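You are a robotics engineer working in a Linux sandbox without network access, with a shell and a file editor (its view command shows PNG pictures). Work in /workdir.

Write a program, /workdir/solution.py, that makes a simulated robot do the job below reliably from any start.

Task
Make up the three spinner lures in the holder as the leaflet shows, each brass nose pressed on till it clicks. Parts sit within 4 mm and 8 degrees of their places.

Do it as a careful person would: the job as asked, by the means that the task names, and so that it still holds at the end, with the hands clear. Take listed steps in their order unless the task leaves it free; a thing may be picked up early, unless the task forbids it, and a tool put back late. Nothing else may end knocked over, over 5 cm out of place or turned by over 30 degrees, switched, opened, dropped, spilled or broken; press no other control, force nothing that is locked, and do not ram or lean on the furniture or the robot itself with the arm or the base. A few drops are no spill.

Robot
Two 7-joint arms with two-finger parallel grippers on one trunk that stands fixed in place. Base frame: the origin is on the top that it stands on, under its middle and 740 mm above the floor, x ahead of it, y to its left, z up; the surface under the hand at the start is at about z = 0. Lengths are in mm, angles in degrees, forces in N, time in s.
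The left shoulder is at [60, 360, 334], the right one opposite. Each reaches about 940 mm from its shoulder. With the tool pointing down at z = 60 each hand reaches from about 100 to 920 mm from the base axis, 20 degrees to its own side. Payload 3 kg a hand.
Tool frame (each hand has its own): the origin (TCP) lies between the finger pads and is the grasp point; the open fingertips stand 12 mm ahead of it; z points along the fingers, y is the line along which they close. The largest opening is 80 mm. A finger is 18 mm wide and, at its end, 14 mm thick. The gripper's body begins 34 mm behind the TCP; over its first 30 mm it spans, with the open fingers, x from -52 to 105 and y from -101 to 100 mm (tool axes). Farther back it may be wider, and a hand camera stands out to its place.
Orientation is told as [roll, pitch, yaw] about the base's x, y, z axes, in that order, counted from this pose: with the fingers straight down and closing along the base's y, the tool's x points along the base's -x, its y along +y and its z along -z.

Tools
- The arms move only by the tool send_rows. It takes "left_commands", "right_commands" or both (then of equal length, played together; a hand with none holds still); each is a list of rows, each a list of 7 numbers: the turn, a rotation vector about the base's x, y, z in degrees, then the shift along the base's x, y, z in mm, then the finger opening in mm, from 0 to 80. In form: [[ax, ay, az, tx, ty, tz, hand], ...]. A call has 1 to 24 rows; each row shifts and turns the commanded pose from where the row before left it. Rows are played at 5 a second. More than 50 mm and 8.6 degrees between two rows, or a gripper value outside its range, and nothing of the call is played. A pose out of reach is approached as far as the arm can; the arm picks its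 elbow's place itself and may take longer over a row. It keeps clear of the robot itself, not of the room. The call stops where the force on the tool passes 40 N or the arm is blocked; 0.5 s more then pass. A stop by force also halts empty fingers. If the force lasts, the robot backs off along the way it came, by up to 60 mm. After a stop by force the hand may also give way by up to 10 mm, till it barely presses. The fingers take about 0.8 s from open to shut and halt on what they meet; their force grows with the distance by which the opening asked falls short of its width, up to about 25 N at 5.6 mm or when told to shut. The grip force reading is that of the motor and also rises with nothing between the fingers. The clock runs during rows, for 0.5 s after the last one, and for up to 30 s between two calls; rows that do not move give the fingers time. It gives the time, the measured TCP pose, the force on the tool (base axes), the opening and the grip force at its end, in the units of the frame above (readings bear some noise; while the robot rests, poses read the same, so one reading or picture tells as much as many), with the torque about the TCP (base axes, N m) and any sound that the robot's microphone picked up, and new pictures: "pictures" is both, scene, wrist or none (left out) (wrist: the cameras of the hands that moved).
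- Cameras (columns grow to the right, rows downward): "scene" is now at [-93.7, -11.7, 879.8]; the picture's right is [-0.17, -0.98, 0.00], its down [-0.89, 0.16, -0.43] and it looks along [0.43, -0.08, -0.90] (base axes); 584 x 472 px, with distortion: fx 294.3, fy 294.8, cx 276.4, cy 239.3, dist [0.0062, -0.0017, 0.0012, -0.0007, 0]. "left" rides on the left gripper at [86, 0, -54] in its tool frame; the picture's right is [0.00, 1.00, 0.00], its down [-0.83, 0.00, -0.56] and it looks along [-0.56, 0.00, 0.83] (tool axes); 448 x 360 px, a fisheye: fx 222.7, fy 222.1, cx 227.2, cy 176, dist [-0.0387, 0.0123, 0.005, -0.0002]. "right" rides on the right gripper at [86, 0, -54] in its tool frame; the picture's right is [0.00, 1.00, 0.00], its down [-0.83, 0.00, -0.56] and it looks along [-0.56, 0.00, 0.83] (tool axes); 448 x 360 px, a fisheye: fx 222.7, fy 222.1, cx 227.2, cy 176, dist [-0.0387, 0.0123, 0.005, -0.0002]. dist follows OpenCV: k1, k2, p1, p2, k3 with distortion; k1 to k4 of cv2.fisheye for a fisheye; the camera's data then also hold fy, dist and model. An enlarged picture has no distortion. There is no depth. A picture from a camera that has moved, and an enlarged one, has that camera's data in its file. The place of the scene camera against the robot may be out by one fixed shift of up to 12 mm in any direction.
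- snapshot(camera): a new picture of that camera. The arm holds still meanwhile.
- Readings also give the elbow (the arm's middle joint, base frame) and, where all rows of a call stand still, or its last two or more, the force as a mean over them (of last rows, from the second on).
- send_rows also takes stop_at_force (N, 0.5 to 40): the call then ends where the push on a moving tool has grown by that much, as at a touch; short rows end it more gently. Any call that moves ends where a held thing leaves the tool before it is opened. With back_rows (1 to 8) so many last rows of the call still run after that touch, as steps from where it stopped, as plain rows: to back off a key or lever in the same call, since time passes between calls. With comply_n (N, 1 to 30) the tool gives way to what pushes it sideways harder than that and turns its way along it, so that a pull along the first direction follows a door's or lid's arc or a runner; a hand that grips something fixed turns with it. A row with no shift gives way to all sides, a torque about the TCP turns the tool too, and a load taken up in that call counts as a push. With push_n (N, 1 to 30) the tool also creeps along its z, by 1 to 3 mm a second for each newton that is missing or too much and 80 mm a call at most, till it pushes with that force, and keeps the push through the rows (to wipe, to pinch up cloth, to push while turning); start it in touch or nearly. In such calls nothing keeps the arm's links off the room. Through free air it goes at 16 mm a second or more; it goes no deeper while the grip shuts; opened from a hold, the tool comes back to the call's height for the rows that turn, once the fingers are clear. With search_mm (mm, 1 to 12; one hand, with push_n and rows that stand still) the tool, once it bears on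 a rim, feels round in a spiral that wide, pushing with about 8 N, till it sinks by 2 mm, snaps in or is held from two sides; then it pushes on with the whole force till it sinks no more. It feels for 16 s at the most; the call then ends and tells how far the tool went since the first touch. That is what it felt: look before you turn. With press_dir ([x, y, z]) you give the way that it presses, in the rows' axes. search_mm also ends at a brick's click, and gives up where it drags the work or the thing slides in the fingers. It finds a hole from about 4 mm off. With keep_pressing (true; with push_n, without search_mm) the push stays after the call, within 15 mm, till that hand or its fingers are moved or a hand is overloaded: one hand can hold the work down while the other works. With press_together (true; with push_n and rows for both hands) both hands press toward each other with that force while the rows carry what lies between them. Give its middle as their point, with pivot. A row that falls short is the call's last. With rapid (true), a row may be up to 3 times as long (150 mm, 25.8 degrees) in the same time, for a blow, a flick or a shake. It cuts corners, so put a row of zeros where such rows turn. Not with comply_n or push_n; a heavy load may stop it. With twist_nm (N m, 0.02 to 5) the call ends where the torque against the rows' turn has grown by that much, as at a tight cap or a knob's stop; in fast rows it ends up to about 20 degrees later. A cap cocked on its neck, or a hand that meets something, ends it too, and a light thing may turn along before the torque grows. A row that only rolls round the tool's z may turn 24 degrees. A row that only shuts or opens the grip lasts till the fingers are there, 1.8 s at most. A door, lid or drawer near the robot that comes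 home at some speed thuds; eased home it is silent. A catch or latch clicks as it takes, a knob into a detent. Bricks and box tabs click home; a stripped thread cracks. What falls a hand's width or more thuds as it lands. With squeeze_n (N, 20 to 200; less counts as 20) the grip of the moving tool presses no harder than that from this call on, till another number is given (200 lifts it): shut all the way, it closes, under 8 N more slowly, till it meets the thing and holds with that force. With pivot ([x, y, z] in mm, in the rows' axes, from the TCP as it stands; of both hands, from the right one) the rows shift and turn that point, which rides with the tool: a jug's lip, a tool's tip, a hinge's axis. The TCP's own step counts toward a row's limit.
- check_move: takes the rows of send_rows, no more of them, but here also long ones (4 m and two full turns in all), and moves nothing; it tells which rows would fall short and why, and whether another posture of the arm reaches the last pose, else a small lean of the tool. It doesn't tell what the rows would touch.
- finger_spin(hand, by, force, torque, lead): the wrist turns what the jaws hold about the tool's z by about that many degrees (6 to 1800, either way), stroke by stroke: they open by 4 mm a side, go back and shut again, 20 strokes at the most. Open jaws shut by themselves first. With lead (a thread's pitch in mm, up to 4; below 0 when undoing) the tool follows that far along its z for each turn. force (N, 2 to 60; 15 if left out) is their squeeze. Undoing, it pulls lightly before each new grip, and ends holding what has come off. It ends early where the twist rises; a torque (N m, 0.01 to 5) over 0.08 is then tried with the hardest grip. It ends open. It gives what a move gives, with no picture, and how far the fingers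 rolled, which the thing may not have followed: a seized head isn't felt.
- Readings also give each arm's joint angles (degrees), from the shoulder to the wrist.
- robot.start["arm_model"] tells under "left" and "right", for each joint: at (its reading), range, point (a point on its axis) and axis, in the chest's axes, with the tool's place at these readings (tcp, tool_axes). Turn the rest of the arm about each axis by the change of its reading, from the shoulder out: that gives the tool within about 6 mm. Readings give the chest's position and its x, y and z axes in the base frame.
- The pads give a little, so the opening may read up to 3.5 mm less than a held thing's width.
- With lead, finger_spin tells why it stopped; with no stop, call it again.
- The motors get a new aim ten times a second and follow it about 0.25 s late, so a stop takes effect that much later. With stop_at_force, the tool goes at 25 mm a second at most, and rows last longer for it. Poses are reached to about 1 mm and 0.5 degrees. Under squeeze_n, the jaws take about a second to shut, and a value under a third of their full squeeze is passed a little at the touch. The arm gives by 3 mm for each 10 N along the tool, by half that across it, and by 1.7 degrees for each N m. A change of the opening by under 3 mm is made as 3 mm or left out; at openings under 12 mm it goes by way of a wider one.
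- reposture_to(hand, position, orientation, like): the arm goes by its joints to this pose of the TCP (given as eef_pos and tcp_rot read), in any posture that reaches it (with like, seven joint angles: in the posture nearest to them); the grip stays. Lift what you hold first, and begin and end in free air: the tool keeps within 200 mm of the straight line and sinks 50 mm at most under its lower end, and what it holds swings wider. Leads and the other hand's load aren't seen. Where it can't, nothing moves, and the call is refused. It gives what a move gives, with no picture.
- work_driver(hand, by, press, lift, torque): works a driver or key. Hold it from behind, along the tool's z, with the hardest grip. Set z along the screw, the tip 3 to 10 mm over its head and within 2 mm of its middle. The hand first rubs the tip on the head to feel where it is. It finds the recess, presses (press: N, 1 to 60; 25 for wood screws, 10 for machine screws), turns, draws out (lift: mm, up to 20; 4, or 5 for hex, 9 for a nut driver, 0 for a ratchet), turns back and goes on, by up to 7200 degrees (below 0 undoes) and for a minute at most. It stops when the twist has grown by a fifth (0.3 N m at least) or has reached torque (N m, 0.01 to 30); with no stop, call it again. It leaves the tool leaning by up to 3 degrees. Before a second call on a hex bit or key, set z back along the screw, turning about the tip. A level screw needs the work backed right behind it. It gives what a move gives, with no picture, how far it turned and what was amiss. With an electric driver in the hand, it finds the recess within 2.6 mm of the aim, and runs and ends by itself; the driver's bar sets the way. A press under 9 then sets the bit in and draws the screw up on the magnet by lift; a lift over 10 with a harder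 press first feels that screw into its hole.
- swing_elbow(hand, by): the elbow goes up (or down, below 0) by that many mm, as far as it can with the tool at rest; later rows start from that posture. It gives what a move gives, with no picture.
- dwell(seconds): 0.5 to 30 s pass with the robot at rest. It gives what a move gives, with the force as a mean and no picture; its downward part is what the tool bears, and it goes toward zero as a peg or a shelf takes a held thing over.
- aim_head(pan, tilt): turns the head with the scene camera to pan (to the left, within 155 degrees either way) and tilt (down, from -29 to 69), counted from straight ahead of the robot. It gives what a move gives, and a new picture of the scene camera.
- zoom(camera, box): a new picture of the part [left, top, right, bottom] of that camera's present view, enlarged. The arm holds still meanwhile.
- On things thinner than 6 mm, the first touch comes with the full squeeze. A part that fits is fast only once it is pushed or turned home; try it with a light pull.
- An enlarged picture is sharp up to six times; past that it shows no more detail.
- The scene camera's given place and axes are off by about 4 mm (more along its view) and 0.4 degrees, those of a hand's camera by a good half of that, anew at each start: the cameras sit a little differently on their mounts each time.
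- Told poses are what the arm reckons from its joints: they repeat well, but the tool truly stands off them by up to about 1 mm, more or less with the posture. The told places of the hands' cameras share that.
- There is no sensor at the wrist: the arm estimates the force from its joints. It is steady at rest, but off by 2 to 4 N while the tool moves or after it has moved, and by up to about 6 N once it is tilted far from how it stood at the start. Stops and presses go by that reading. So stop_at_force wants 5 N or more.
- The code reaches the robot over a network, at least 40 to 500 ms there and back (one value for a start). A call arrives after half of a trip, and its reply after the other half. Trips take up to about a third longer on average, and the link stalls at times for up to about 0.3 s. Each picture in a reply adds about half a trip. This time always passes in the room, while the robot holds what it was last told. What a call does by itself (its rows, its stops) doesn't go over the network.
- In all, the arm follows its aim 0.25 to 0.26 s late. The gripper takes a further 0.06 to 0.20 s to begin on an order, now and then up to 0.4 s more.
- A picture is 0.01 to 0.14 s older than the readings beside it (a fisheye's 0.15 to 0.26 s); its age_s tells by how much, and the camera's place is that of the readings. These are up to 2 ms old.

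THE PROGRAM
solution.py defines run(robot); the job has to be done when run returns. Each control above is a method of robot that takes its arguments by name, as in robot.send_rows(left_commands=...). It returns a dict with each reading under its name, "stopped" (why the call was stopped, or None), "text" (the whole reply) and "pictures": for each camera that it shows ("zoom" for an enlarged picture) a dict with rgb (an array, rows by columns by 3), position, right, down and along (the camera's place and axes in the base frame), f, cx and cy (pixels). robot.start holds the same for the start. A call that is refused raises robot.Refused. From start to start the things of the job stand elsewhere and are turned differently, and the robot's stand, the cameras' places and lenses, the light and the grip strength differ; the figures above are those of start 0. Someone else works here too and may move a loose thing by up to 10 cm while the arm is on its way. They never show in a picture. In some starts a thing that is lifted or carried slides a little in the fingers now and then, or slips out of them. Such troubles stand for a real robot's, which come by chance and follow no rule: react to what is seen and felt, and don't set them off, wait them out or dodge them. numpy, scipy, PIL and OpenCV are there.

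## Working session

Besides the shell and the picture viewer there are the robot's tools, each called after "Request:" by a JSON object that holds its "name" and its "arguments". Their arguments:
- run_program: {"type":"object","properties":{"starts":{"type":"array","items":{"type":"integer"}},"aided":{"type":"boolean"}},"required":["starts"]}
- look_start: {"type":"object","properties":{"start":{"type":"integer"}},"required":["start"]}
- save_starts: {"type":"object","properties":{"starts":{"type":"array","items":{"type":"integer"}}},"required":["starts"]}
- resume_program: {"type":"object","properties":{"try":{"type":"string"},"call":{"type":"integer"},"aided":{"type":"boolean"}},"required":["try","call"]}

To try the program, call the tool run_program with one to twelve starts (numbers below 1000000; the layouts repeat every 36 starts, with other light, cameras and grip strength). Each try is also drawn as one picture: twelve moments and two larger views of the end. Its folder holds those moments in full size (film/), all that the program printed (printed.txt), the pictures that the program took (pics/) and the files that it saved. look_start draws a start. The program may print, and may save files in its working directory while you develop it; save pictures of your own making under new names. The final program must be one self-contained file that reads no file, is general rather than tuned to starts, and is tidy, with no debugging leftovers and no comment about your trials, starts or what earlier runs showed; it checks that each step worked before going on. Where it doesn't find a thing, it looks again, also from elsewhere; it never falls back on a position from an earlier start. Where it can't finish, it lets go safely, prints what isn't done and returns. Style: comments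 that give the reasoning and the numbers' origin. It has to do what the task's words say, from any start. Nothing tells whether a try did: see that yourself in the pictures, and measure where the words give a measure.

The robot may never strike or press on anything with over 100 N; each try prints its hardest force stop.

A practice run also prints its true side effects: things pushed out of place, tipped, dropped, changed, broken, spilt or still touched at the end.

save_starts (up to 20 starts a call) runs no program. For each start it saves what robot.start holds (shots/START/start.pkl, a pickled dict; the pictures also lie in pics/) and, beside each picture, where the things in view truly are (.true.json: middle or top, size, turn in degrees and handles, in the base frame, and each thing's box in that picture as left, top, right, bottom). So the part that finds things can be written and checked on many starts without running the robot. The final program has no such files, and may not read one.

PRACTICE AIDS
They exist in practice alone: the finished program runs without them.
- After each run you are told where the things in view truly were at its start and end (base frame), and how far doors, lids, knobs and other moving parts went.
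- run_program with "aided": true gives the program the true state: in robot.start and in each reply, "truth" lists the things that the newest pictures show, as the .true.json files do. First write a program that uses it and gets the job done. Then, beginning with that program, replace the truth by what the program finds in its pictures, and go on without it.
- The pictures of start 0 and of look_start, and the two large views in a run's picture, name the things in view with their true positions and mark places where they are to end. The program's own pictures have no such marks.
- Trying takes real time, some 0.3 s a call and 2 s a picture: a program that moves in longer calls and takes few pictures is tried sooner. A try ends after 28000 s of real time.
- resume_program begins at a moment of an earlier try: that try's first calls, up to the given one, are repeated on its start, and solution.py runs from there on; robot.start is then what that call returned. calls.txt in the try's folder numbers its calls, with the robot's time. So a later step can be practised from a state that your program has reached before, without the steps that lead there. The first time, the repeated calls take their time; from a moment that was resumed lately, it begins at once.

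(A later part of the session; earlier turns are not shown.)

```bash
cd /workdir; cat src/e_fit.py src/f_things.py src/h_know.py
```

```text
# ---------------------------------------------------------------------------------------------
# Measuring things by their outlines
# ---------------------------------------------------------------------------------------------

def circle(radius, height, middle=(0, 0), sides=36):
    angles = np.linspace(0, 2 * np.pi, sides + 1)
    return np.c_[middle[0] + radius * np.cos(angles), middle[1] + radius * np.sin(angles), np.full(sides + 1, height)]


def lathed(*profile):
    """Points on a solid of revolution, from pairs of height and radius."""
    return np.vstack([circle(radius, height) for height, radius in profile])


def cuboid(length, width, height):
    return np.array(list(itertools.product((-length / 2, length / 2), (-width / 2, width / 2), (0, height))), float)


@dataclass(eq=False)
class Shape:
    """A thing's form in its own frame: z along its bore, from the middle of its underside."""
    name: str
    solids: list                              # point sets; the outline of each one's hull shows
    rims: list = field(default_factory=list)  # (closed line, normal of the face it lies on)
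    spacing: float = 0.7                      # of the points taken along the outline

    def __post_init__(self):
        self.points = np.vstack(self.solids or [line for line, _ in self.rims])
        core = self.solids[0] if self.solids else self.points
        self.middle = (core.min(axis=0) + core.max(axis=0)) / 2

    def edges(self, place, axes, picture, hidden=None):
        """Points on the edges that the camera sees of the thing, and the edges' directions."""
        lines, hulls = [], []
        for solid in self.solids:
            points = place + solid @ axes.T
            pixels = picture.project(points).astype(np.float32)
            corners = cv2.convexHull(pixels, returnPoints=False)[:, 0]
            lines.append(points[np.r_[corners, corners[0]]])
            hulls.append((pixels[corners], np.linalg.norm(points.mean(axis=0) - picture.eye)))
        for line, normal in self.rims:
            points = place + line @ axes.T
            if (axes @ normal) @ unit(picture.eye - points[0]) > 0.12:
                lines.append(points)
        points, tangents = [], []
        for index, line in enumerate(lines):
            steps = np.diff(line, axis=0)
            sight = unit(line[0] - picture.eye)
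            length = np.r_[0, np.cumsum(np.linalg.norm(np.cross(steps, sight), axis=1) + 1e-9)]
            marks = np.arange(self.spacing / 2, length[-1], self.spacing)
            step = np.searchsorted(length, marks) - 1
            dots = line[step] + steps[step] * ((marks - length[step]) / np.diff(length)[step])[:, None]
            shown = np.ones(len(dots), bool)
            if index < len(hulls):
                pixels = picture.project(dots)
                for hull, distance in hulls:
                    if distance < hulls[index][1]:
                        # A nearer solid covers what falls inside its outline.
                        sides, offsets = np.roll(hull, -1, axis=0) - hull, pixels[:, None] - hull
                        shown &= (sides[:, 0] * offsets[..., 1] - sides[:, 1] * offsets[..., 0] < 0).any(axis=1)
            points.append(dots[shown])
            tangents.append(unit(steps[step[shown]]))
        points, tangents = np.vstack(points), np.vstack(tangents)
        pixels = picture.project(points)
        shown = ((pixels > 0) & (pixels < picture.rgb.shape[1::-1])).all(axis=1)
        if hidden:
            shown &= ~hidden(points, picture.eye)
        return points[shown], tangents[shown]


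@dataclass(eq=False)
class Fit:
    """A shape at a pose, with the share of its edges that the pictures bear out."""
    shape: Shape
    place: np.ndarray
    axes: np.ndarray
    share: float = 0.0
    length: float = 0.0  # of the edges that ought to show
    mismatch: dict = None  # by colour: how far the thing looks from it

    @property
    def colour(self):
        return min(self.mismatch, key=self.mismatch.get)

    @property
    def evidence(self):
        # Clutter alone bears out about a third of any outline.
        return (self.share - 0.35) * self.length

    @property
    def middle(self):
        return self.place + self.axes @ self.shape.middle

    @property
    def points(self):
        return self.place + self.shape.points @ self.axes.T

    @property
    def tilt(self):
        return np.degrees(np.arccos(np.clip(self.axes[2, 2], -1, 1)))

    def turned(self, rotation_vector):
        """The same thing turned about its middle."""
        axes = turn(rotation_vector) @ self.axes
        return replace(self, place=self.middle - axes @ self.shape.middle, axes=axes)

    def seen_from(self, place, axes):
        """The same thing told in the frame of a tool at that pose."""
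        return replace(self, place=(self.place - place) @ axes, axes=axes.T @ self.axes)

    def carried(self, place, axes):
        """The reverse of seen_from."""
        return replace(self, place=place + axes @ self.place, axes=axes @ self.axes)


def edge_map(picture, blur):
    """Thinned edges as (cos, sin) of twice their direction, blurred; 1 on a clear edge."""
    maps = picture.edge_maps
    if "thin" not in maps:
        # On a log scale a black bead stands out as well as a white one.
        smooth = cv2.GaussianBlur(np.log(picture.rgb.astype(np.float32) + 20), (0, 0), 1.3)
        dx, dy = (cv2.Sobel(smooth, cv2.CV_32F, *order, scale=0.45) for order in ((1, 0), (0, 1)))
        doubled = np.dstack([(dx * dx - dy * dy).sum(axis=2), 2 * (dx * dy).sum(axis=2)])
        power = np.linalg.norm(doubled, axis=2)
        angle = np.arctan2(doubled[..., 1], doubled[..., 0]) / 2
        rows, columns = np.indices(power.shape, np.float32)
        crest = np.ones(power.shape, bool)
        for way in (1, -1):
            crest &= power >= cv2.remap(power, columns + way * np.cos(angle), rows + way * np.sin(angle), cv2.INTER_LINEAR)
        # Steps of more than some 6 % count in full, the grain of the picture hardly at all.
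        maps["thin"] = doubled * (crest / (power + 0.06 ** 2))[..., None]
    blur = round(max(blur, 0.8), 1)
    if blur not in maps:
        wide = cv2.GaussianBlur(maps["thin"], (0, 0), blur) * np.float32(blur * np.sqrt(2 * np.pi))
        maps[blur] = wide / np.maximum(np.linalg.norm(wide, axis=2, keepdims=True), 1)
    return maps[blur]


def edge_directions(picture, points, tangents):
    """What edge_map would hold at the points if the edges were there."""
    u, v = unit(picture.project(points + 0.1 * tangents) - picture.project(points)).T
    return np.stack([v * v - u * u, -2 * u * v], axis=-1)


def edges_across(picture, points, tangents, offsets):
    """Directions across the edges, and how well the picture shows each edge at the offsets."""
    across = unit(np.cross(points - picture.eye, tangents))
    pixels = picture.project(points[:, None] + offsets[:, None] * across[:, None]).astype(np.float32)
    found = cv2.remap(edge_map(picture, 1.0), pixels[..., 0], pixels[..., 1], cv2.INTER_LINEAR)
    match = np.einsum("nok,nk->no", found, edge_directions(picture, points, tangents))
    # Only edges within some 25 degrees of the right direction count.
    return across, np.maximum(3 * match - 2 * np.linalg.norm(found, axis=2), 0)


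def refine(start, pictures, shifts, turns, frame=np.eye(3), reach=1.2, hidden=None):
    """Slide a fit onto the edges in the pictures.

    `shifts` and `turns` tell how far it may be expected to lie off `start`, along and about the
    axes of `frame`; `reach` how far off an edge may be. `hidden` picks out points that are covered.
    """
    shape, middle, axes = start.shape, start.middle, start.axes
    # Unknowns: shift, turn, and a shift for each picture, as the arm's poses disagree a little.
    slack = [0.2 if len(pictures) > 1 else 0] * 3 * len(pictures)
    stiffness = 1 / np.maximum(np.r_[shifts, np.radians(turns), slack], 1e-4) ** 2
    change = np.zeros(len(stiffness))
    for scale in np.r_[np.geomspace(reach, 0.15, 11), 0.15, 0.15]:
        normal, pull, shown = np.diag(stiffness), -stiffness * change, []
        for index, picture in enumerate(pictures):
            own = slice(6 + 3 * index, 9 + 3 * index)
            points, tangents = shape.edges(middle + change[own] - axes @ shape.middle, axes, picture, hidden)
            if len(points) == 0:
                continue
            pixel = 1 / picture.pixels_per_mm(middle)
            width = max(scale, 0.8 * pixel)
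            offsets = np.arange(-int(2.5 * width / pixel + 1), int(2.5 * width / pixel + 1) + 1) * pixel
            across, found = edges_across(picture, points, tangents, offsets)
            found = found * np.exp(-0.5 * (offsets / width) ** 2)
            total = found.sum(axis=1)
            # Neighbouring points share their errors, hence the wide 3 * width.
            weight = total / (total + 0.7) / (3 * width) ** 2
            jacobian = np.zeros((len(points), len(change)))
            jacobian[:, :6], jacobian[:, own] = np.c_[across @ frame, np.cross(points - middle, across) @ frame], across
            normal += jacobian.T @ (jacobian * weight[:, None])
            pull += jacobian.T @ (weight * (found @ offsets) / (total + 1e-6))
            shown.append(found.max(axis=1))
        step = np.linalg.solve(normal, pull) * (1.5 if scale > 0.16 else 1)
        change += step
        middle, axes = middle + frame @ step[:3], turn(np.degrees(frame @ step[3:6])) @ axes
    shown = np.concatenate(shown or [[0.0]])
    return replace(start, place=middle - axes @ shape.middle, axes=axes,
                   share=float(np.minimum(shown / 0.6, 1).mean()), length=len(shown) * shape.spacing)


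def scan(guesses, pictures, shifts, blur=0.8, hidden=None):
    """Each guess moved by that one of the shifts at which its edges match best, best first."""
    results, views = [], []
    centre = guesses[0].middle
    for picture in pictures:
        per_mm = picture.pixels_per_mm(centre)
        shrink = min(1.0, 1.6 / (blur * per_mm))
        small = cv2.resize(edge_map(picture, blur * per_mm), None, fx=shrink, fy=shrink, interpolation=cv2.INTER_AREA)
        moves = np.round((picture.project(centre + shifts) - picture.project(centre)) * shrink).astype(int)
        views.append((picture, shrink, small, moves))
    for guess in guesses:
        scores, count = np.zeros(len(shifts)), 0
        for picture, shrink, small, moves in views:
            points, tangents = guess.shape.edges(guess.place, guess.axes, picture, hidden)
            if len(points) == 0:
                continue
            pixels = np.round((picture.project(points) + 0.5) * shrink - 0.5).astype(int)
            corner = pixels.min(axis=0)
            template = np.zeros((*(np.ptp(pixels, axis=0) + 1)[::-1], 2), np.float32)
            np.add.at(template, tuple((pixels - corner).T[::-1]), edge_directions(picture, points, tangents))
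            left, top = corner + moves.min(axis=0)
            size = np.ptp(moves, axis=0) + template.shape[1::-1]
            window = cv2.warpAffine(small, np.float32([[1, 0, -left], [0, 1, -top]]), tuple(map(int, size)), flags=cv2.INTER_NEAREST)
            scores += cv2.matchTemplate(window, template, cv2.TM_CCORR)[tuple((moves - moves.min(axis=0)).T[::-1])]
            count += len(points)
        best = scores.argmax()
        results.append(replace(guess, place=guess.place + shifts[best],
                               share=scores[best] / max(count, 1), length=count * guess.shape.spacing))
    return sorted(results, key=lambda fit: -fit.evidence)


def lattice(reach, step, heights=(0,)):
    """Shifts that cover a disc at each of the heights."""
    ticks = np.arange(-int(reach / step), int(reach / step) + 1) * step
    grid = np.stack(np.meshgrid(ticks, ticks, heights), axis=-1).reshape(-1, 3).astype(float)
    return grid[np.hypot(grid[:, 0], grid[:, 1]) <= reach]


# ---------------------------------------------------------------------------------------------
# The things of the job. Their sizes were measured in close-up pictures of the hand cameras.
# ---------------------------------------------------------------------------------------------

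def bore_rims(height):
    return [(circle(1.8, 0), -UP), (circle(1.8, height), UP)]


def bead(name, height, radii):
    half = list(zip(np.multiply([0, 0.07, 0.2, 0.5], height), radii))
    return Shape(name, [lathed(*half, *[(height - h, r) for h, r in half])], bore_rims(height))


def blade(way):
    outline, pitch = [(5, 2.6), (14, 4.8), (19.4, 4.0), (21.3, 1.9)], np.radians(36)
    return np.array([(way * along, way * side * half * np.cos(pitch) - way * skin * np.sin(pitch),
                      5 + side * half * np.sin(pitch) + skin * np.cos(pitch))
                     for along, half in outline for side in (-1, 1) for skin in (-0.4, 0.4)])


# A propeller's blades and a nose's eye lie along the x axis.
EYE = lathed((-0.4, 3.15), (0.4, 3.15))[:, [0, 2, 1]] + 23.7 * UP
BIG_BEAD = bead("big bead", 14, [5.45, 6.85, 7.5, 7.8])
SMALL_BEAD = bead("small bead", 11, [4.8, 5.5, 6.05, 6.4])
PROPELLER = Shape("propeller", [lathed((0, 5), (0.4, 5.4), (9.6, 5.4), (10, 5)), blade(1), blade(-1)], bore_rims(10))
NOSE = Shape("nose", [lathed((0, 6.35), (14.1, 6.35), (18.1, 5.2), (20.8, 2.1)), EYE], [(circle(2.35, 0), -UP)])
BODY = Shape("body", [lathed((0, 4), (3.5, 6.9), (32, 6.9), (40, 5.2)), lathed((40, 1.05), (87.3, 1.05), (90, 0))])


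def slab(name, length, width, height, rims=()):
    top = cuboid(length, width, height)[[1, 3, 7, 5, 1]]
    return Shape(name, [cuboid(length, width, height)], [(top, UP), *rims], spacing=2.0)


HOLDER_TOP, HOLE_PITCH, HOLE_RADIUS = 24.0, 60.0, 7.4
HOLE = Shape("hole", [], [(circle(HOLE_RADIUS, 0), UP)], spacing=1.0)
HOLES = Shape("holes", [], [(circle(HOLE_RADIUS, HOLDER_TOP, (k * HOLE_PITCH, 0)), UP) for k in (-1, 0, 1)], spacing=1.0)
HOLDER = slab("holder", 156, 48, HOLDER_TOP, HOLES.rims)
BOARD_TOP = 12.0
BOARD = slab("board", 184, 124, BOARD_TOP)
RACK = slab("rack", 160, 44, 18)
RACK_PITCH, RACK_FLOOR = 52.0, 4.0
LEVELS = np.array([0, RACK_FLOOR, BOARD_TOP, 18, HOLDER_TOP])  # of the tops that a part may rest on

# The leaflet, step by step: the part, the height at which its underside comes to sit, and its
# colour for the holes with the yellow, the green and the blue mark.
MARKS = ("yellow", "green", "blue")
LEAFLET = [(BODY, 6.0, MARKS),
           (BIG_BEAD, 46.0, ("red", "orange", "pink")),
           (PROPELLER, 60.0, ("gold", "silver", "gold")),
           (SMALL_BEAD, 70.0, ("black", "white", "yellow")),
           (NOSE, 82.0, ("brass", "brass", "brass"))]
SEAT = {shape: seat for shape, seat, _ in LEAFLET}
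PALETTE = {shape: colours for shape, _, colours in LEAFLET}
WIRE_TIP = SEAT[BODY] + 90

# Hue, saturation, and brightness over the surroundings', as the hand cameras see them.
TINTS = {"red": (1, 0.64, 1.2), "orange": (21, 0.64, 1.5), "pink": (-12, 0.35, 1.4),
         "gold": (39, 0.6, 1.15), "brass": (39, 0.6, 1.15), "silver": (30, 0.08, 1.3),
         "black": (30, 0.06, 0.45), "white": (30, 0.07, 1.5), "yellow": (46, 0.7, 1.5),
         "green": (115, 0.45, 0.6), "blue": (223, 0.54, 1.05)}
# A body's foot is sunk in its hole and its waist has black bands, so its colour is read above these.
PAINTED = {BODY: [lathed((27, 6.9), (40, 5.2))]}


# ---------------------------------------------------------------------------------------------
# Telling the parts apart
# ---------------------------------------------------------------------------------------------

SURE = 0.55  # a part that is there bears out 0.6 to 0.9 of its outline, clutter up to 0.45


def attitudes(shape, leaning):
    """Axes in which the shape rests on a flat top or, if `leaning`, against an edge as well."""
    # Each entry: roll about the shape's x, pitch about its y, and the yaws worth telling apart.
    if shape is PROPELLER:
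        flat = [(0, 0, range(0, 180, 10)), (90, 0, range(0, 180, 10))]
        more = [(roll, pitch, range(0, 180, 10)) for roll, pitch in ((30, 0), (-30, 0))]
        more += [(roll, 18, range(0, 360, 10)) for roll in (0, 45, 90, 135)]
    elif shape is NOSE:
        flat = [(0, 0, range(0, 180, 15)), (0, 90, range(0, 360, 12))]
        more = [(0, pitch, range(0, 360, 12)) for pitch in (22, 45, 68, 112)]
    elif shape is BODY:
        flat = [(0, 0, [0])] + [(0, pitch, range(0, 360, 8)) for pitch in (30, 60, 90)]
        more = [(0, pitch, range(4, 360, 8)) for pitch in range(10, 120, 10)]
    else:
        flat = [(0, 0, [0]), (0, 90, range(0, 180, 20))]
        more = [(0, pitch, range(0, 360, 30)) for pitch in (22, 45, 68)]
    return [turn(yaw * UP) @ turn([0, pitch, 0]) @ turn([roll, 0, 0])
            for roll, pitch, yaws in flat + (more if leaning else []) for yaw in yaws]


def recognise(pictures, place, shapes, obstacles, reach):
    """The best fit of any of the shapes with its middle within `reach` of the place, or None."""
    hidden = covered_by(obstacles, place)

    def guesses(shape, middle, leaning):
        return [Fit(shape, middle - axes @ shape.middle, axes) for axes in attitudes(shape, leaning)]

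    fits = []
    for shape in shapes:
        # A part's middle may be anywhere from 5 above the bench to 7 above the holder, a body's to 20.
        middle, shifts = at_height(place, 17), lattice(reach, 1.2, range(-12, 29 if shape is BODY else 16, 3))
        shifts = shifts[~np.any([thing.holds(middle + shifts, -1) for thing in obstacles], axis=0)]
        for picture in pictures if shape is BODY else ():
            # Any straight edge bears out much of a body's outline, so its middle has to be on paint.
            painted = cv2.GaussianBlur(paint(picture.rgb, MARKS), (0, 0), 4 * picture.pixels_per_mm(place))
            shifts = shifts[map_coordinates(painted, picture.project(middle + shifts).T[::-1], order=0) > 0.4]
        rough = scan(guesses(shape, middle, False), pictures, shifts, 1.2) if len(shifts) else []
        if rough and rough[0].share > 0.2:
            close = scan(guesses(shape, rough[0].middle, True), pictures, lattice(4, 0.8, range(-4, 5, 2)))
            upright = [guess for guess in (rough if shape is BODY else close[3:]) if guess.tilt < 1][:1]
            close = [refine(guess, pictures, (2, 2, 2), (12, 12, 12), hidden=hidden) for guess in close[:3] + upright]
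            # A bead looks much the same from all sides; in doubt it stands as beads mostly do.
            fits.append(max(close, key=lambda fit: fit.share + 0.04 * (fit.tilt < 8)))
    # A straight edge or a hole's rim can pass for a part, but that part would lie half inside something.
    fits = [fit for fit in fits if fit.share > SURE and fit.length > 30
            and not any(thing.holds(fit.middle, 2) or thing.holds(fit.middle - 3 * UP, -3) for thing in obstacles)]
    if not fits:
        return None
    fit = max(fits, key=lambda fit: fit.evidence)
    if fit.shape not in (NOSE, BODY) and fit.tilt > 90:
        fit = fit.turned(180 * fit.axes[:, 0])  # beads and propellers are alike at both ends
    return coloured(settled(fit), pictures)


def find_standing(guesses, pictures, hidden, reach, heights=(0,), sway=1):
    """A thing that stands like a guess, give or take `sway` degrees, within `reach` and at one of the heights; or None."""
    rough = scan(guesses, pictures, lattice(reach, 0.8, heights), hidden=hidden)[0]
    fit = refine(rough, pictures, (2, 2, min(np.ptp(heights), 2)), (sway, sway, 5), hidden=hidden)
    return coloured(fit, pictures) if fit.share > SURE and fit.length > 15 else None


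def find_hole(place, pictures):
    """The rim of the holder's hole that lies within 4 mm of the place, or None."""
    hole = refine(scan([Fit(HOLE, place, np.eye(3))], pictures, lattice(4, 0.5))[0], pictures, (2, 2, 0), (0, 0, 0))
    return hole if hole.share > 0.6 else None


def settled(fit):
    """A fit that is all but upright or lying is exactly so, and rests on the nearest top."""
    for pitch in (0, 90):
        # The outline of a bead tells its tilt only to some 10 degrees.
        if abs(fit.tilt - pitch) < {BODY: 6, NOSE: 8}.get(fit.shape, 14):
            fit = fit.turned((fit.tilt - pitch) * unit(np.cross(fit.axes[:, 2], UP)))
    gaps = fit.points[:, 2].min() - LEVELS
    gap = gaps[np.abs(gaps).argmin()]
    return replace(fit, place=fit.place - gap * UP) if abs(gap) < 2.5 else fit


def tint_mismatch(rgb, surroundings, colour):
    """The squared distance from a colour, in units of what light and camera make it vary by."""
    rgb = np.asarray(rgb) + 4.0
    chroma = rgb / rgb.max() @ np.exp(2j * np.pi / 3 * np.arange(3))
    hue, saturation, brightness = TINTS[colour]
    return (saturation * abs(chroma) * (2 * np.sin((np.angle(chroma) - np.radians(hue)) / 2) / 0.07) ** 2
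            + ((abs(chroma) - saturation) / 0.1) ** 2
            + (np.log(rgb.max() / (np.max(surroundings) + 4.0) / brightness) / 0.3) ** 2)


def coloured(fit, pictures):
    inner, outer = [], []
    for picture in pictures:
        mask = np.zeros(picture.rgb.shape[:2], np.uint8)
        for solid in PAINTED.get(fit.shape, fit.shape.solids):
            pixels = picture.project(fit.place + solid @ fit.axes.T)
            cv2.fillConvexPoly(mask, cv2.convexHull(np.round(pixels).astype(np.int32)), 1)
        inner.append(picture.rgb[cv2.erode(mask, np.ones((5, 5))) > 0])
        outer.append(picture.rgb[mask == 0])
    grey = [[128, 128, 128]]  # stands in where the part lies outside the pictures
    inner, outer = (np.median(np.vstack([*pixels, grey]), axis=0) for pixels in (inner, outer))
    return replace(fit, mismatch={colour: tint_mismatch(inner, outer, colour) for colour in PALETTE[fit.shape]})


def footprints(fit):
    """Obstacles that stand for a part."""
    if fit.shape is BODY and fit.tilt < 20:
        # As thick as the body all the way up: a thin wire would pass between the hand's balls.
        wire = 90 * fit.axes[:, 2]
        return [block(fit.place + wire / 2, yaw_of(wire), np.hypot(*wire[:2]), 0, fit.points[:, 2].max(), 7.5)]
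    things = []
    for points in [fit.place + solid @ fit.axes.T for solid in fit.shape.solids] if fit.shape is BODY else [fit.points]:
        middle, (length, width), yaw = cv2.minAreaRect(points[:, :2].astype(np.float32))
        rounding = 0.4 * min(length, width)
        things.append(block(middle, yaw, length - 2 * rounding, width - 2 * rounding, points[:, 2].max(), rounding, points[:, 2].min()))
    return things


def camera_error(sightings, spread, slack, places, guess=(), views=0):
    """Solve for a camera's error (see Picture.corrected) from where things showed in its pictures.

    `sightings` holds (number of the view, picture, key, apparent place). places(unknowns) gives
    the true places by their keys, and `guess` starts those unknowns off. The error is expected to
    be as large as `spread`, and each of the `views` to be out by `slack` on its own.
    """
    def misfit(values):
        error, unknowns, shifts = np.split(values, [6, 6 + len(guess)])
        true, shifts = places(unknowns), shifts.reshape(-1, 3)
        misses = [(picture.corrected(error).project(true[key] + shifts[view]) - picture.project(apparent))
                  / picture.pixels_per_mm(apparent) for view, picture, key, apparent in sightings]
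        return np.r_[error / spread, shifts.ravel() / slack, np.ravel(misses) / (slack / 3)]

    values = least_squares(misfit, np.r_[np.zeros(6), guess, np.zeros(3 * views)], loss="soft_l1", f_scale=2.0).x
    return values[:6], values[6:6 + len(guess)]
```

```bash
cd /workdir; cat src/i_scout.py
```

```text
# ---------------------------------------------------------------------------------------------
# Keeping track of where everything is
# ---------------------------------------------------------------------------------------------

@dataclass(eq=False)
class Lure:
    mark: int                                  # index into MARKS
    hole: np.ndarray                           # the middle of its rim
    parts: dict = field(default_factory=dict)  # what sits on it so far, by shape
    clicked: bool = False
    doubtful: bool = False                     # whether a part may have got onto it unseen
    trouble: str = ""                          # why the work on it was given up

    def has(self, shape):
        return shape in self.parts and (self.clicked or shape is not NOSE)


class Scout:
    """Knows the bench and the parts on it, and takes the arms there. One arm is out at a time."""

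    def __init__(self, robot):
        self.bench = Bench(robot)
        near, far = ("right", "left")[::self.bench.side]
        # Parked like this, the arms are out of each other's way and of the head camera's view.
        self.arms = [Arm(robot, far, [32, -42, 0, 135, 0, 87, 0], self.bench.spot(130, 290, 250)),
                     Arm(robot, near, [-60, -10, 0, 125, 0, 65, 0], self.bench.spot(130, 560, 250))]
        self.active = None
        self.parts, self.lures = [], []
        self.unsure = []     # obstacles for bodies that may stand about unmeasured
        self.blanks = []     # places where a close look found nothing
        self.clues = []      # places near which a part has gone missing
        self.sightings = []  # (place by a hand camera, place by the uncorrected head camera)

    def placed(self):
        return [fit for lure in self.lures for fit in lure.parts.values()]

    def obstacles(self, arm=None, without=()):
        """All that is known to stand about and, for an arm, all else that it must keep clear of."""
        things = self.bench.obstacles()
        things += [thing for fit in self.parts + self.placed() if fit not in without for thing in footprints(fit)]
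        if arm:
            other, = set(self.arms) - {arm}
            things += [*self.unsure, post(other.base, 100, 750), post(other.home_place, 120, 900)]
        return things

    def park(self):
        if self.active:
            self.active.travel(self.obstacles(self.active), self.active.home)
            self.active = None

    def go(self, poses, load=()):
        """Bring an arm above the cheapest of the poses that it finds a way to, and return that."""
        poses = [pose for pose in poses if np.isfinite(pose.cost)]
        for _ in range(min(len(poses), 6)):
            pose = min(poses, key=lambda pose: pose.price)
            if pose.arm is not self.active:
                self.park()
                self.active = pose.arm
            try:
                pose.arm.travel(self.obstacles(pose.arm), pose.posture, load)
                return pose
            except Slipped:
                raise
            except Setback:
                pose.shun()
                poses.remove(pose)
                if "force" in (pose.arm.stopped or ""):
                    # Something that is not on the map stands here, and the next way may meet it too.
                    pose.arm.rise(pose.arm.place[2] + 60)
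                    raise
        raise Setback("no arm finds a way there")

    def viewpoints(self, arm, place, yaws, tilts, distances, spread, subject=None):
        """Poses that aim the hand camera at the place, dearer the more of it is hidden from them."""
        grid = np.array(list(itertools.product(yaws, tilts, distances)), float)
        axes = np.array([tool_axes(yaw, tilt) for yaw, tilt, _ in grid])
        poses = arm.rate(self.obstacles(arm), place - axes[:, :, 2] * grid[:, 2:], axes, arm.gap,
                         shifts=[(0, y, 8) for y in np.linspace(-spread - 6, spread + 6, 5)])
        hidden, ring = covered_by(self.obstacles(without=[subject]), place), place + circle(9, 3, sides=6)[:6]
        for pose, (_, tilt, distance) in zip(poses, grid):
            if np.isfinite(pose.cost):
                eyes = [pose.place + pose.axes @ (arm.mount[0] + [0, side * spread, 0]) for side in (-1, 1)]
                pose.cost += 0.4 * distance + 0.2 * abs(tilt) + sum(60 * hidden(ring, eye).mean() for eye in eyes)
                pose.cost += 0.04 * np.abs(pose.posture - arm.posture).sum() + pose.surcharge(arm.fruitless)
        return poses

    def glance(self, place, reach, subject=None, like=None):
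        """Two close pictures of a place, and the pose they were taken from.

        An arm's error changes with its posture, so what is to be gripped in the pose `like` is
        best measured from one much like it.
        """
        yaws = np.arange(0, 360, 30) + (yaw_of(like.axes[:, 1]) if like else 0)
        distances = (125, 175) if reach > 60 else (55, 85, 125, 175)  # from nearer, the fingers hide part of a wide field
        poses = [pose for arm in self.arms
                 for pose in self.viewpoints(arm, place, yaws, (-30, -15, 0, 15, 30, 45), distances, 28, subject)]
        for pose in poses if like else ():
            pose.cost += 0.25 * np.abs(pose.posture - like.posture).sum() if pose.arm is like.arm else 120
        pose = self.go(poses)
        try:
            return pose.arm.look_twice(place, reach, 28), pose
        except Setback:
            pose.shun()
            raise

    def set_up(self):
        """Map the bench, set the cameras right on the holder and read its marks."""
        bench = self.bench
        if not bench.tiles:
            for arm in self.arms:
                arm.move(at_height(arm.place, max(arm.place[2], 400)), step=45)
                arm.set_fingers(30)
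                arm.travel(bench.obstacles(), arm.home)
        self.park()
        bench.photograph()
        bench.map()
        self.unsure = [block(bench.rack.place, yaw_of(bench.rack.axes[:, 0]), 2 * RACK_PITCH, 0, WIRE_TIP, 20)]
        apparent = bench.uncorrected(at_height(bench.holder.place, HOLDER_TOP))
        pictures = [picture for arm in self.arms[::-1] for picture in self.calibrate(arm)]
        self.sightings = [(at_height(bench.holder.place, HOLDER_TOP), apparent)]
        self.correct_head()
        self.read_marks(pictures)

    def calibrate(self, arm):
        """Find a hand camera's error, and the holder's place, from views of the holes from all round."""
        holder, pictures, sightings = self.bench.holder, [], []
        middle, arm.camera_error = at_height(holder.place, HOLDER_TOP), np.zeros(6)
        for yaw in yaw_of(self.bench.inward) + np.arange(0, 360, 60):
            try:
                self.go(self.viewpoints(arm, middle, yaw + np.array([-15, 0, 15]), (-25, -12, 0, 15, 30), (60, 90), 0))
            except Setback:
                continue
            pictures.append(arm.look(middle, 85))
            guesses = [Fit(HOLES, holder.place, turn(change * UP) @ holder.axes) for change in (-1.5, 0, 1.5)]
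            row = scan(guesses, pictures[-1:], lattice(24, 1), blur=1.2)[0]
            for k in (-1, 0, 1):
                hole = find_hole(row.place + row.axes @ [k * HOLE_PITCH, 0, HOLDER_TOP], pictures[-1:])
                if hole:
                    sightings.append((len(pictures) - 1, pictures[-1], k, hole.place))
        if len(sightings) < 7:
            raise Setback(f"the {arm.side} camera does not see the holder's holes")

        def holes(pose):
            return {k: at_height(pose, HOLDER_TOP) + k * HOLE_PITCH * heading(pose[2]) for k in (-1, 0, 1)}

        # The mounts are out by some 2.5 mm and 0.25 degrees, the arm by 0.35 mm from view to view.
        arm.camera_error, pose = camera_error(sightings, np.repeat([2.5, 0.25], 3), 0.35, holes,
                                              [*holder.place[:2], yaw_of(holder.axes[:, 0])], len(pictures))
        self.bench.holder = Fit(HOLDER, at_height(pose, 0), turn(pose[2] * UP))
        return [picture.corrected(arm.camera_error) for picture in pictures]

    def correct_head(self):
        """Set the head camera right by what the hand cameras have measured, and map the bench anew."""
        places = [place for place, _ in self.sightings]
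        sightings = [(index, self.bench.tiles[0], index, apparent) for index, (_, apparent) in enumerate(self.sightings)]
        self.bench.camera_error, _ = camera_error(sightings, np.repeat([8, 0.4], 3), 1.2, lambda _: places, views=len(places))
        self.bench.map()

    def read_marks(self, pictures):
        """Each hole has a coloured mark below it, on the holder's front."""
        holder, mismatch = self.bench.holder, np.zeros((3, 3))
        holes = [holder.place + holder.axes @ [k * HOLE_PITCH, 0, HOLDER_TOP] for k in (-1, 0, 1)]
        front = -np.sign(holder.axes[:, 1] @ self.bench.inward) * holder.axes[:, 1]
        patch = 24 * front + np.array([[holder.axes @ [x, 0, z] for x in (-6, 0, 6)] for z in (-14, -12, -10)])
        for picture, (column, hole) in itertools.product(pictures, enumerate(holes)):
            colours, inside = picture.sample(hole + patch)
            if inside.all() and unit(picture.eye - hole - patch[1, 1]) @ front > 0.2:
                rgb, surroundings = (np.median(pixels, axis=(0, 1)) for pixels in (colours, picture.rgb))
                mismatch[:, column] += [tint_mismatch(rgb, surroundings, colour) for colour in MARKS]
        if not mismatch.all():
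            raise Setback("the holder's marks are not to be seen")
        self.lures = [Lure(mark, holes[column]) for mark, column in zip(*linear_sum_assignment(mismatch))]

    def inspect(self, place, shapes, subject=None, like=None, reach=14):
        """Look closely at a place, and list what is found within `reach` in place of `subject`.

        With no shapes given, the place is the foot of a standing body.
        """
        obstacles = self.obstacles(without=[subject])
        if shapes:
            # Only its wire tells which way round a body lies.
            pictures, pose = self.glance(place, reach + (60 if BODY in shapes else 22), subject, like)
            fit = recognise(pictures, place, shapes, obstacles, reach)
        else:
            pictures, pose = self.glance(place + 45 * UP, 55, subject, like)
            hidden = covered_by([self.bench.outline(self.bench.rack)], place)
            # The rack's holes are wide enough for a body to lean by 15 degrees.
            leans = [np.zeros(3)] + [lean * heading(yaw) for lean in (9, 14) for yaw in range(0, 360, 15)]
            guesses = [Fit(BODY, place, turn(lean)) for lean in leans] + [subject] * bool(subject)
            fit = find_standing(guesses, pictures, hidden, reach, sway=2)
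            fit = fit and settled(fit)
        if fit is None:
            pose.arm.fruitless.append(pose.posture)  # so that a second look comes from elsewhere
        self.parts = [part for part in self.parts if part is not subject
                      and not (fit and level_distance(part.middle, fit.middle) < 8)] + [fit] * bool(fit)
        self.count_bodies()
        return fit

    def remeasure(self, part, like=None):
        standing = part.shape is BODY and part.tilt < 20
        fit = self.inspect(*((part.place, []) if standing else (part.middle, [part.shape])), part, like)
        if fit is None:
            if standing:
                self.unsure.append(post(part.place, 30, WIRE_TIP))
            self.clues.append(part.middle)
            raise Setback(f"the {part.shape.name} is no longer where it was")
        return fit

    def lose(self, shape, place):
        """Note that a part has got away at the place. A body may land upright, even on the holder."""
        self.clues.append(place)
        if shape is BODY:
            self.unsure.append(post(place, 100, HOLDER_TOP + 95))

    def lacking(self, shape):
        """The lures that still wait for such a part."""
        return [lure for lure in self.lures if shape not in lure.parts]

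    def missing(self):
        return [shape for shape in SEAT if sum(part.shape is shape for part in self.parts) < len(self.lacking(shape))]

    def count_bodies(self):
        if BODY not in self.missing():
            self.unsure = []

    def take_stock(self):
        """Measure the bodies in the rack, then whatever stands out in the head camera's pictures."""
        rack = self.bench.rack
        slots = [rack.place + rack.axes @ [k * RACK_PITCH, 0, RACK_FLOOR] for k in (-1, 0, 1)]
        slots = [slot for slot in slots if all(level_distance(slot, part.place) > 12 for part in self.parts)]
        self.unsure += [post(slot, 25, WIRE_TIP) for slot in slots if BODY in self.missing()]
        for slot in slots:
            if BODY in self.missing():
                self.inspect(slot, [])
        self.follow(self.bench.pictures)

    def follow_colours(self, pictures):
        """A body outside the rack is too large and too streaky for a blob, but its colour gives it away."""
        known = [part.colour for part in self.parts if part.shape is BODY]
        colours = [MARKS[lure.mark] for lure in self.lacking(BODY) if MARKS[lure.mark] not in known]
        others = [part for part in self.parts if part.shape is not BODY]
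        for place in self.bench.patches(pictures, colours)[:3] if BODY in self.missing() else ():
            if BODY in self.missing() and all(level_distance(place, part.middle) > 12 for part in others):
                with suppress(Setback):
                    self.inspect(place, [BODY], reach=26)

    def follow(self, pictures, from_head=True):
        """Inspect the blobs in the pictures that no known part explains, until nothing is missing."""
        self.follow_colours(pictures)
        standing = [thing for fit in self.parts + self.placed() if fit.points[:, 2].max() > 45 for thing in footprints(fit)]
        leads = [(strength - 0.2 * sum(level_distance(place, blank) < 10 for blank in self.blanks), place)
                 for strength, place in self.bench.blobs(pictures, standing)]
        # Blobs over 0.3 are parts, and are taken in one pass along the bench; weaker ones may be.
        for strength, place in sorted(leads, key=lambda lead: (-min(lead[0], 0.3), lead[1] @ self.bench.along)):
            if strength < 0 or self.missing() in ([], [BODY]):
                break
            if any(beside(thing, place) < 6 for part in self.parts for thing in footprints(part)):
                continue
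            try:
                fit = self.inspect(place, [shape for shape in SEAT if shape is not BODY])
            except Setback:
                fit = None
            if fit is None:
                self.blanks.append(place)
            elif from_head:
                self.sightings.append((fit.middle, self.bench.uncorrected(place)))

    def survey(self):
        self.park()
        self.bench.photograph()
        self.bench.map()
        self.take_stock()

    def sweep(self, places):
        """Search round the places with the hand cameras, which see what is hidden from the head."""
        for place in places:
            if not self.missing():
                break
            with suppress(Setback):
                pose = self.go([pose for arm in self.arms for pose in
                                self.viewpoints(arm, at_height(place, 8), range(0, 360, 45), (-25, 0, 20, 40), (200,), 0)])
                self.follow([pose.arm.look(at_height(place, 8), 135)], from_head=False)

    def search_near(self):
        clues, self.clues = self.clues, []
        self.sweep(clues[::-1])

    def search_hiding_places(self):
        """Look round the mast and behind the holder and the rack, then on top of these two."""
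        stands, side = (self.bench.holder, self.bench.rack), self.bench.side
        self.sweep([(58, 0), (0, -65 * side), (-50, 75 * side)])
        self.sweep([stand.place + y * stand.axes[:, 1] for stand in stands for y in (-33, 33)])
        for stand, x in itertools.product(stands, (-60, -20, 20, 60)):
            if self.missing():
                with suppress(Setback):
                    self.inspect(stand.place + stand.axes @ [x, 0, 26], self.missing(), reach=28)

    def search_everywhere(self):
        self.sweep([self.bench.spot(inward, along) for along in (400, 200, 600, 0, 800) for inward in (100, -100, 300)])

    def search(self, wanting):
        """Look further and further afield for as long as wanting() holds."""
        for stage in (self.search_near, self.survey, self.search_hiding_places, self.search_everywhere):
            if wanting():
                stage()

    def retrieve(self):
        """Find what has just gone missing, before a hand meets it unawares."""
        if self.clues:
            self.search(self.missing)

    def choices(self, shape, lure):
        """The known parts of that shape that have the lure's colour, the one seen last first."""
        wanted = [PALETTE[shape][other.mark] for other in self.lacking(shape)]
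        parts = [part for part in self.parts[::-1] if part.shape is shape]
        mismatch = np.reshape([part.mismatch[colour] for part in parts for colour in wanted], (len(parts), len(wanted)))
        colours = [part.colour for part in parts]
        if len(parts) >= len(wanted):
            # In a full set, the best sharing out is safer than one part's own best match.
            for row, column in zip(*linear_sum_assignment(mismatch)):
                colours[row] = wanted[column] if mismatch[row, column] < 20 else colours[row]
        return [part for part, colour in zip(parts, colours) if colour == PALETTE[shape][lure.mark]]

    def find(self, shape, lure):
        """The part of that shape for the lure. It is searched for if need be."""
        def wanting():
            return not self.choices(shape, lure)

        for part in [part for part in self.parts if part.shape is shape and shape not in self.missing()]:
            if wanting():
                self.remeasure(part)  # its colour may have been misread
        self.search(lambda: self.unsure or wanting())
        self.unsure = []
        if wanting():
            raise Hopeless(f"the {PALETTE[shape][lure.mark]} {shape.name} is nowhere to be seen")
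        return self.choices(shape, lure)[0]
```

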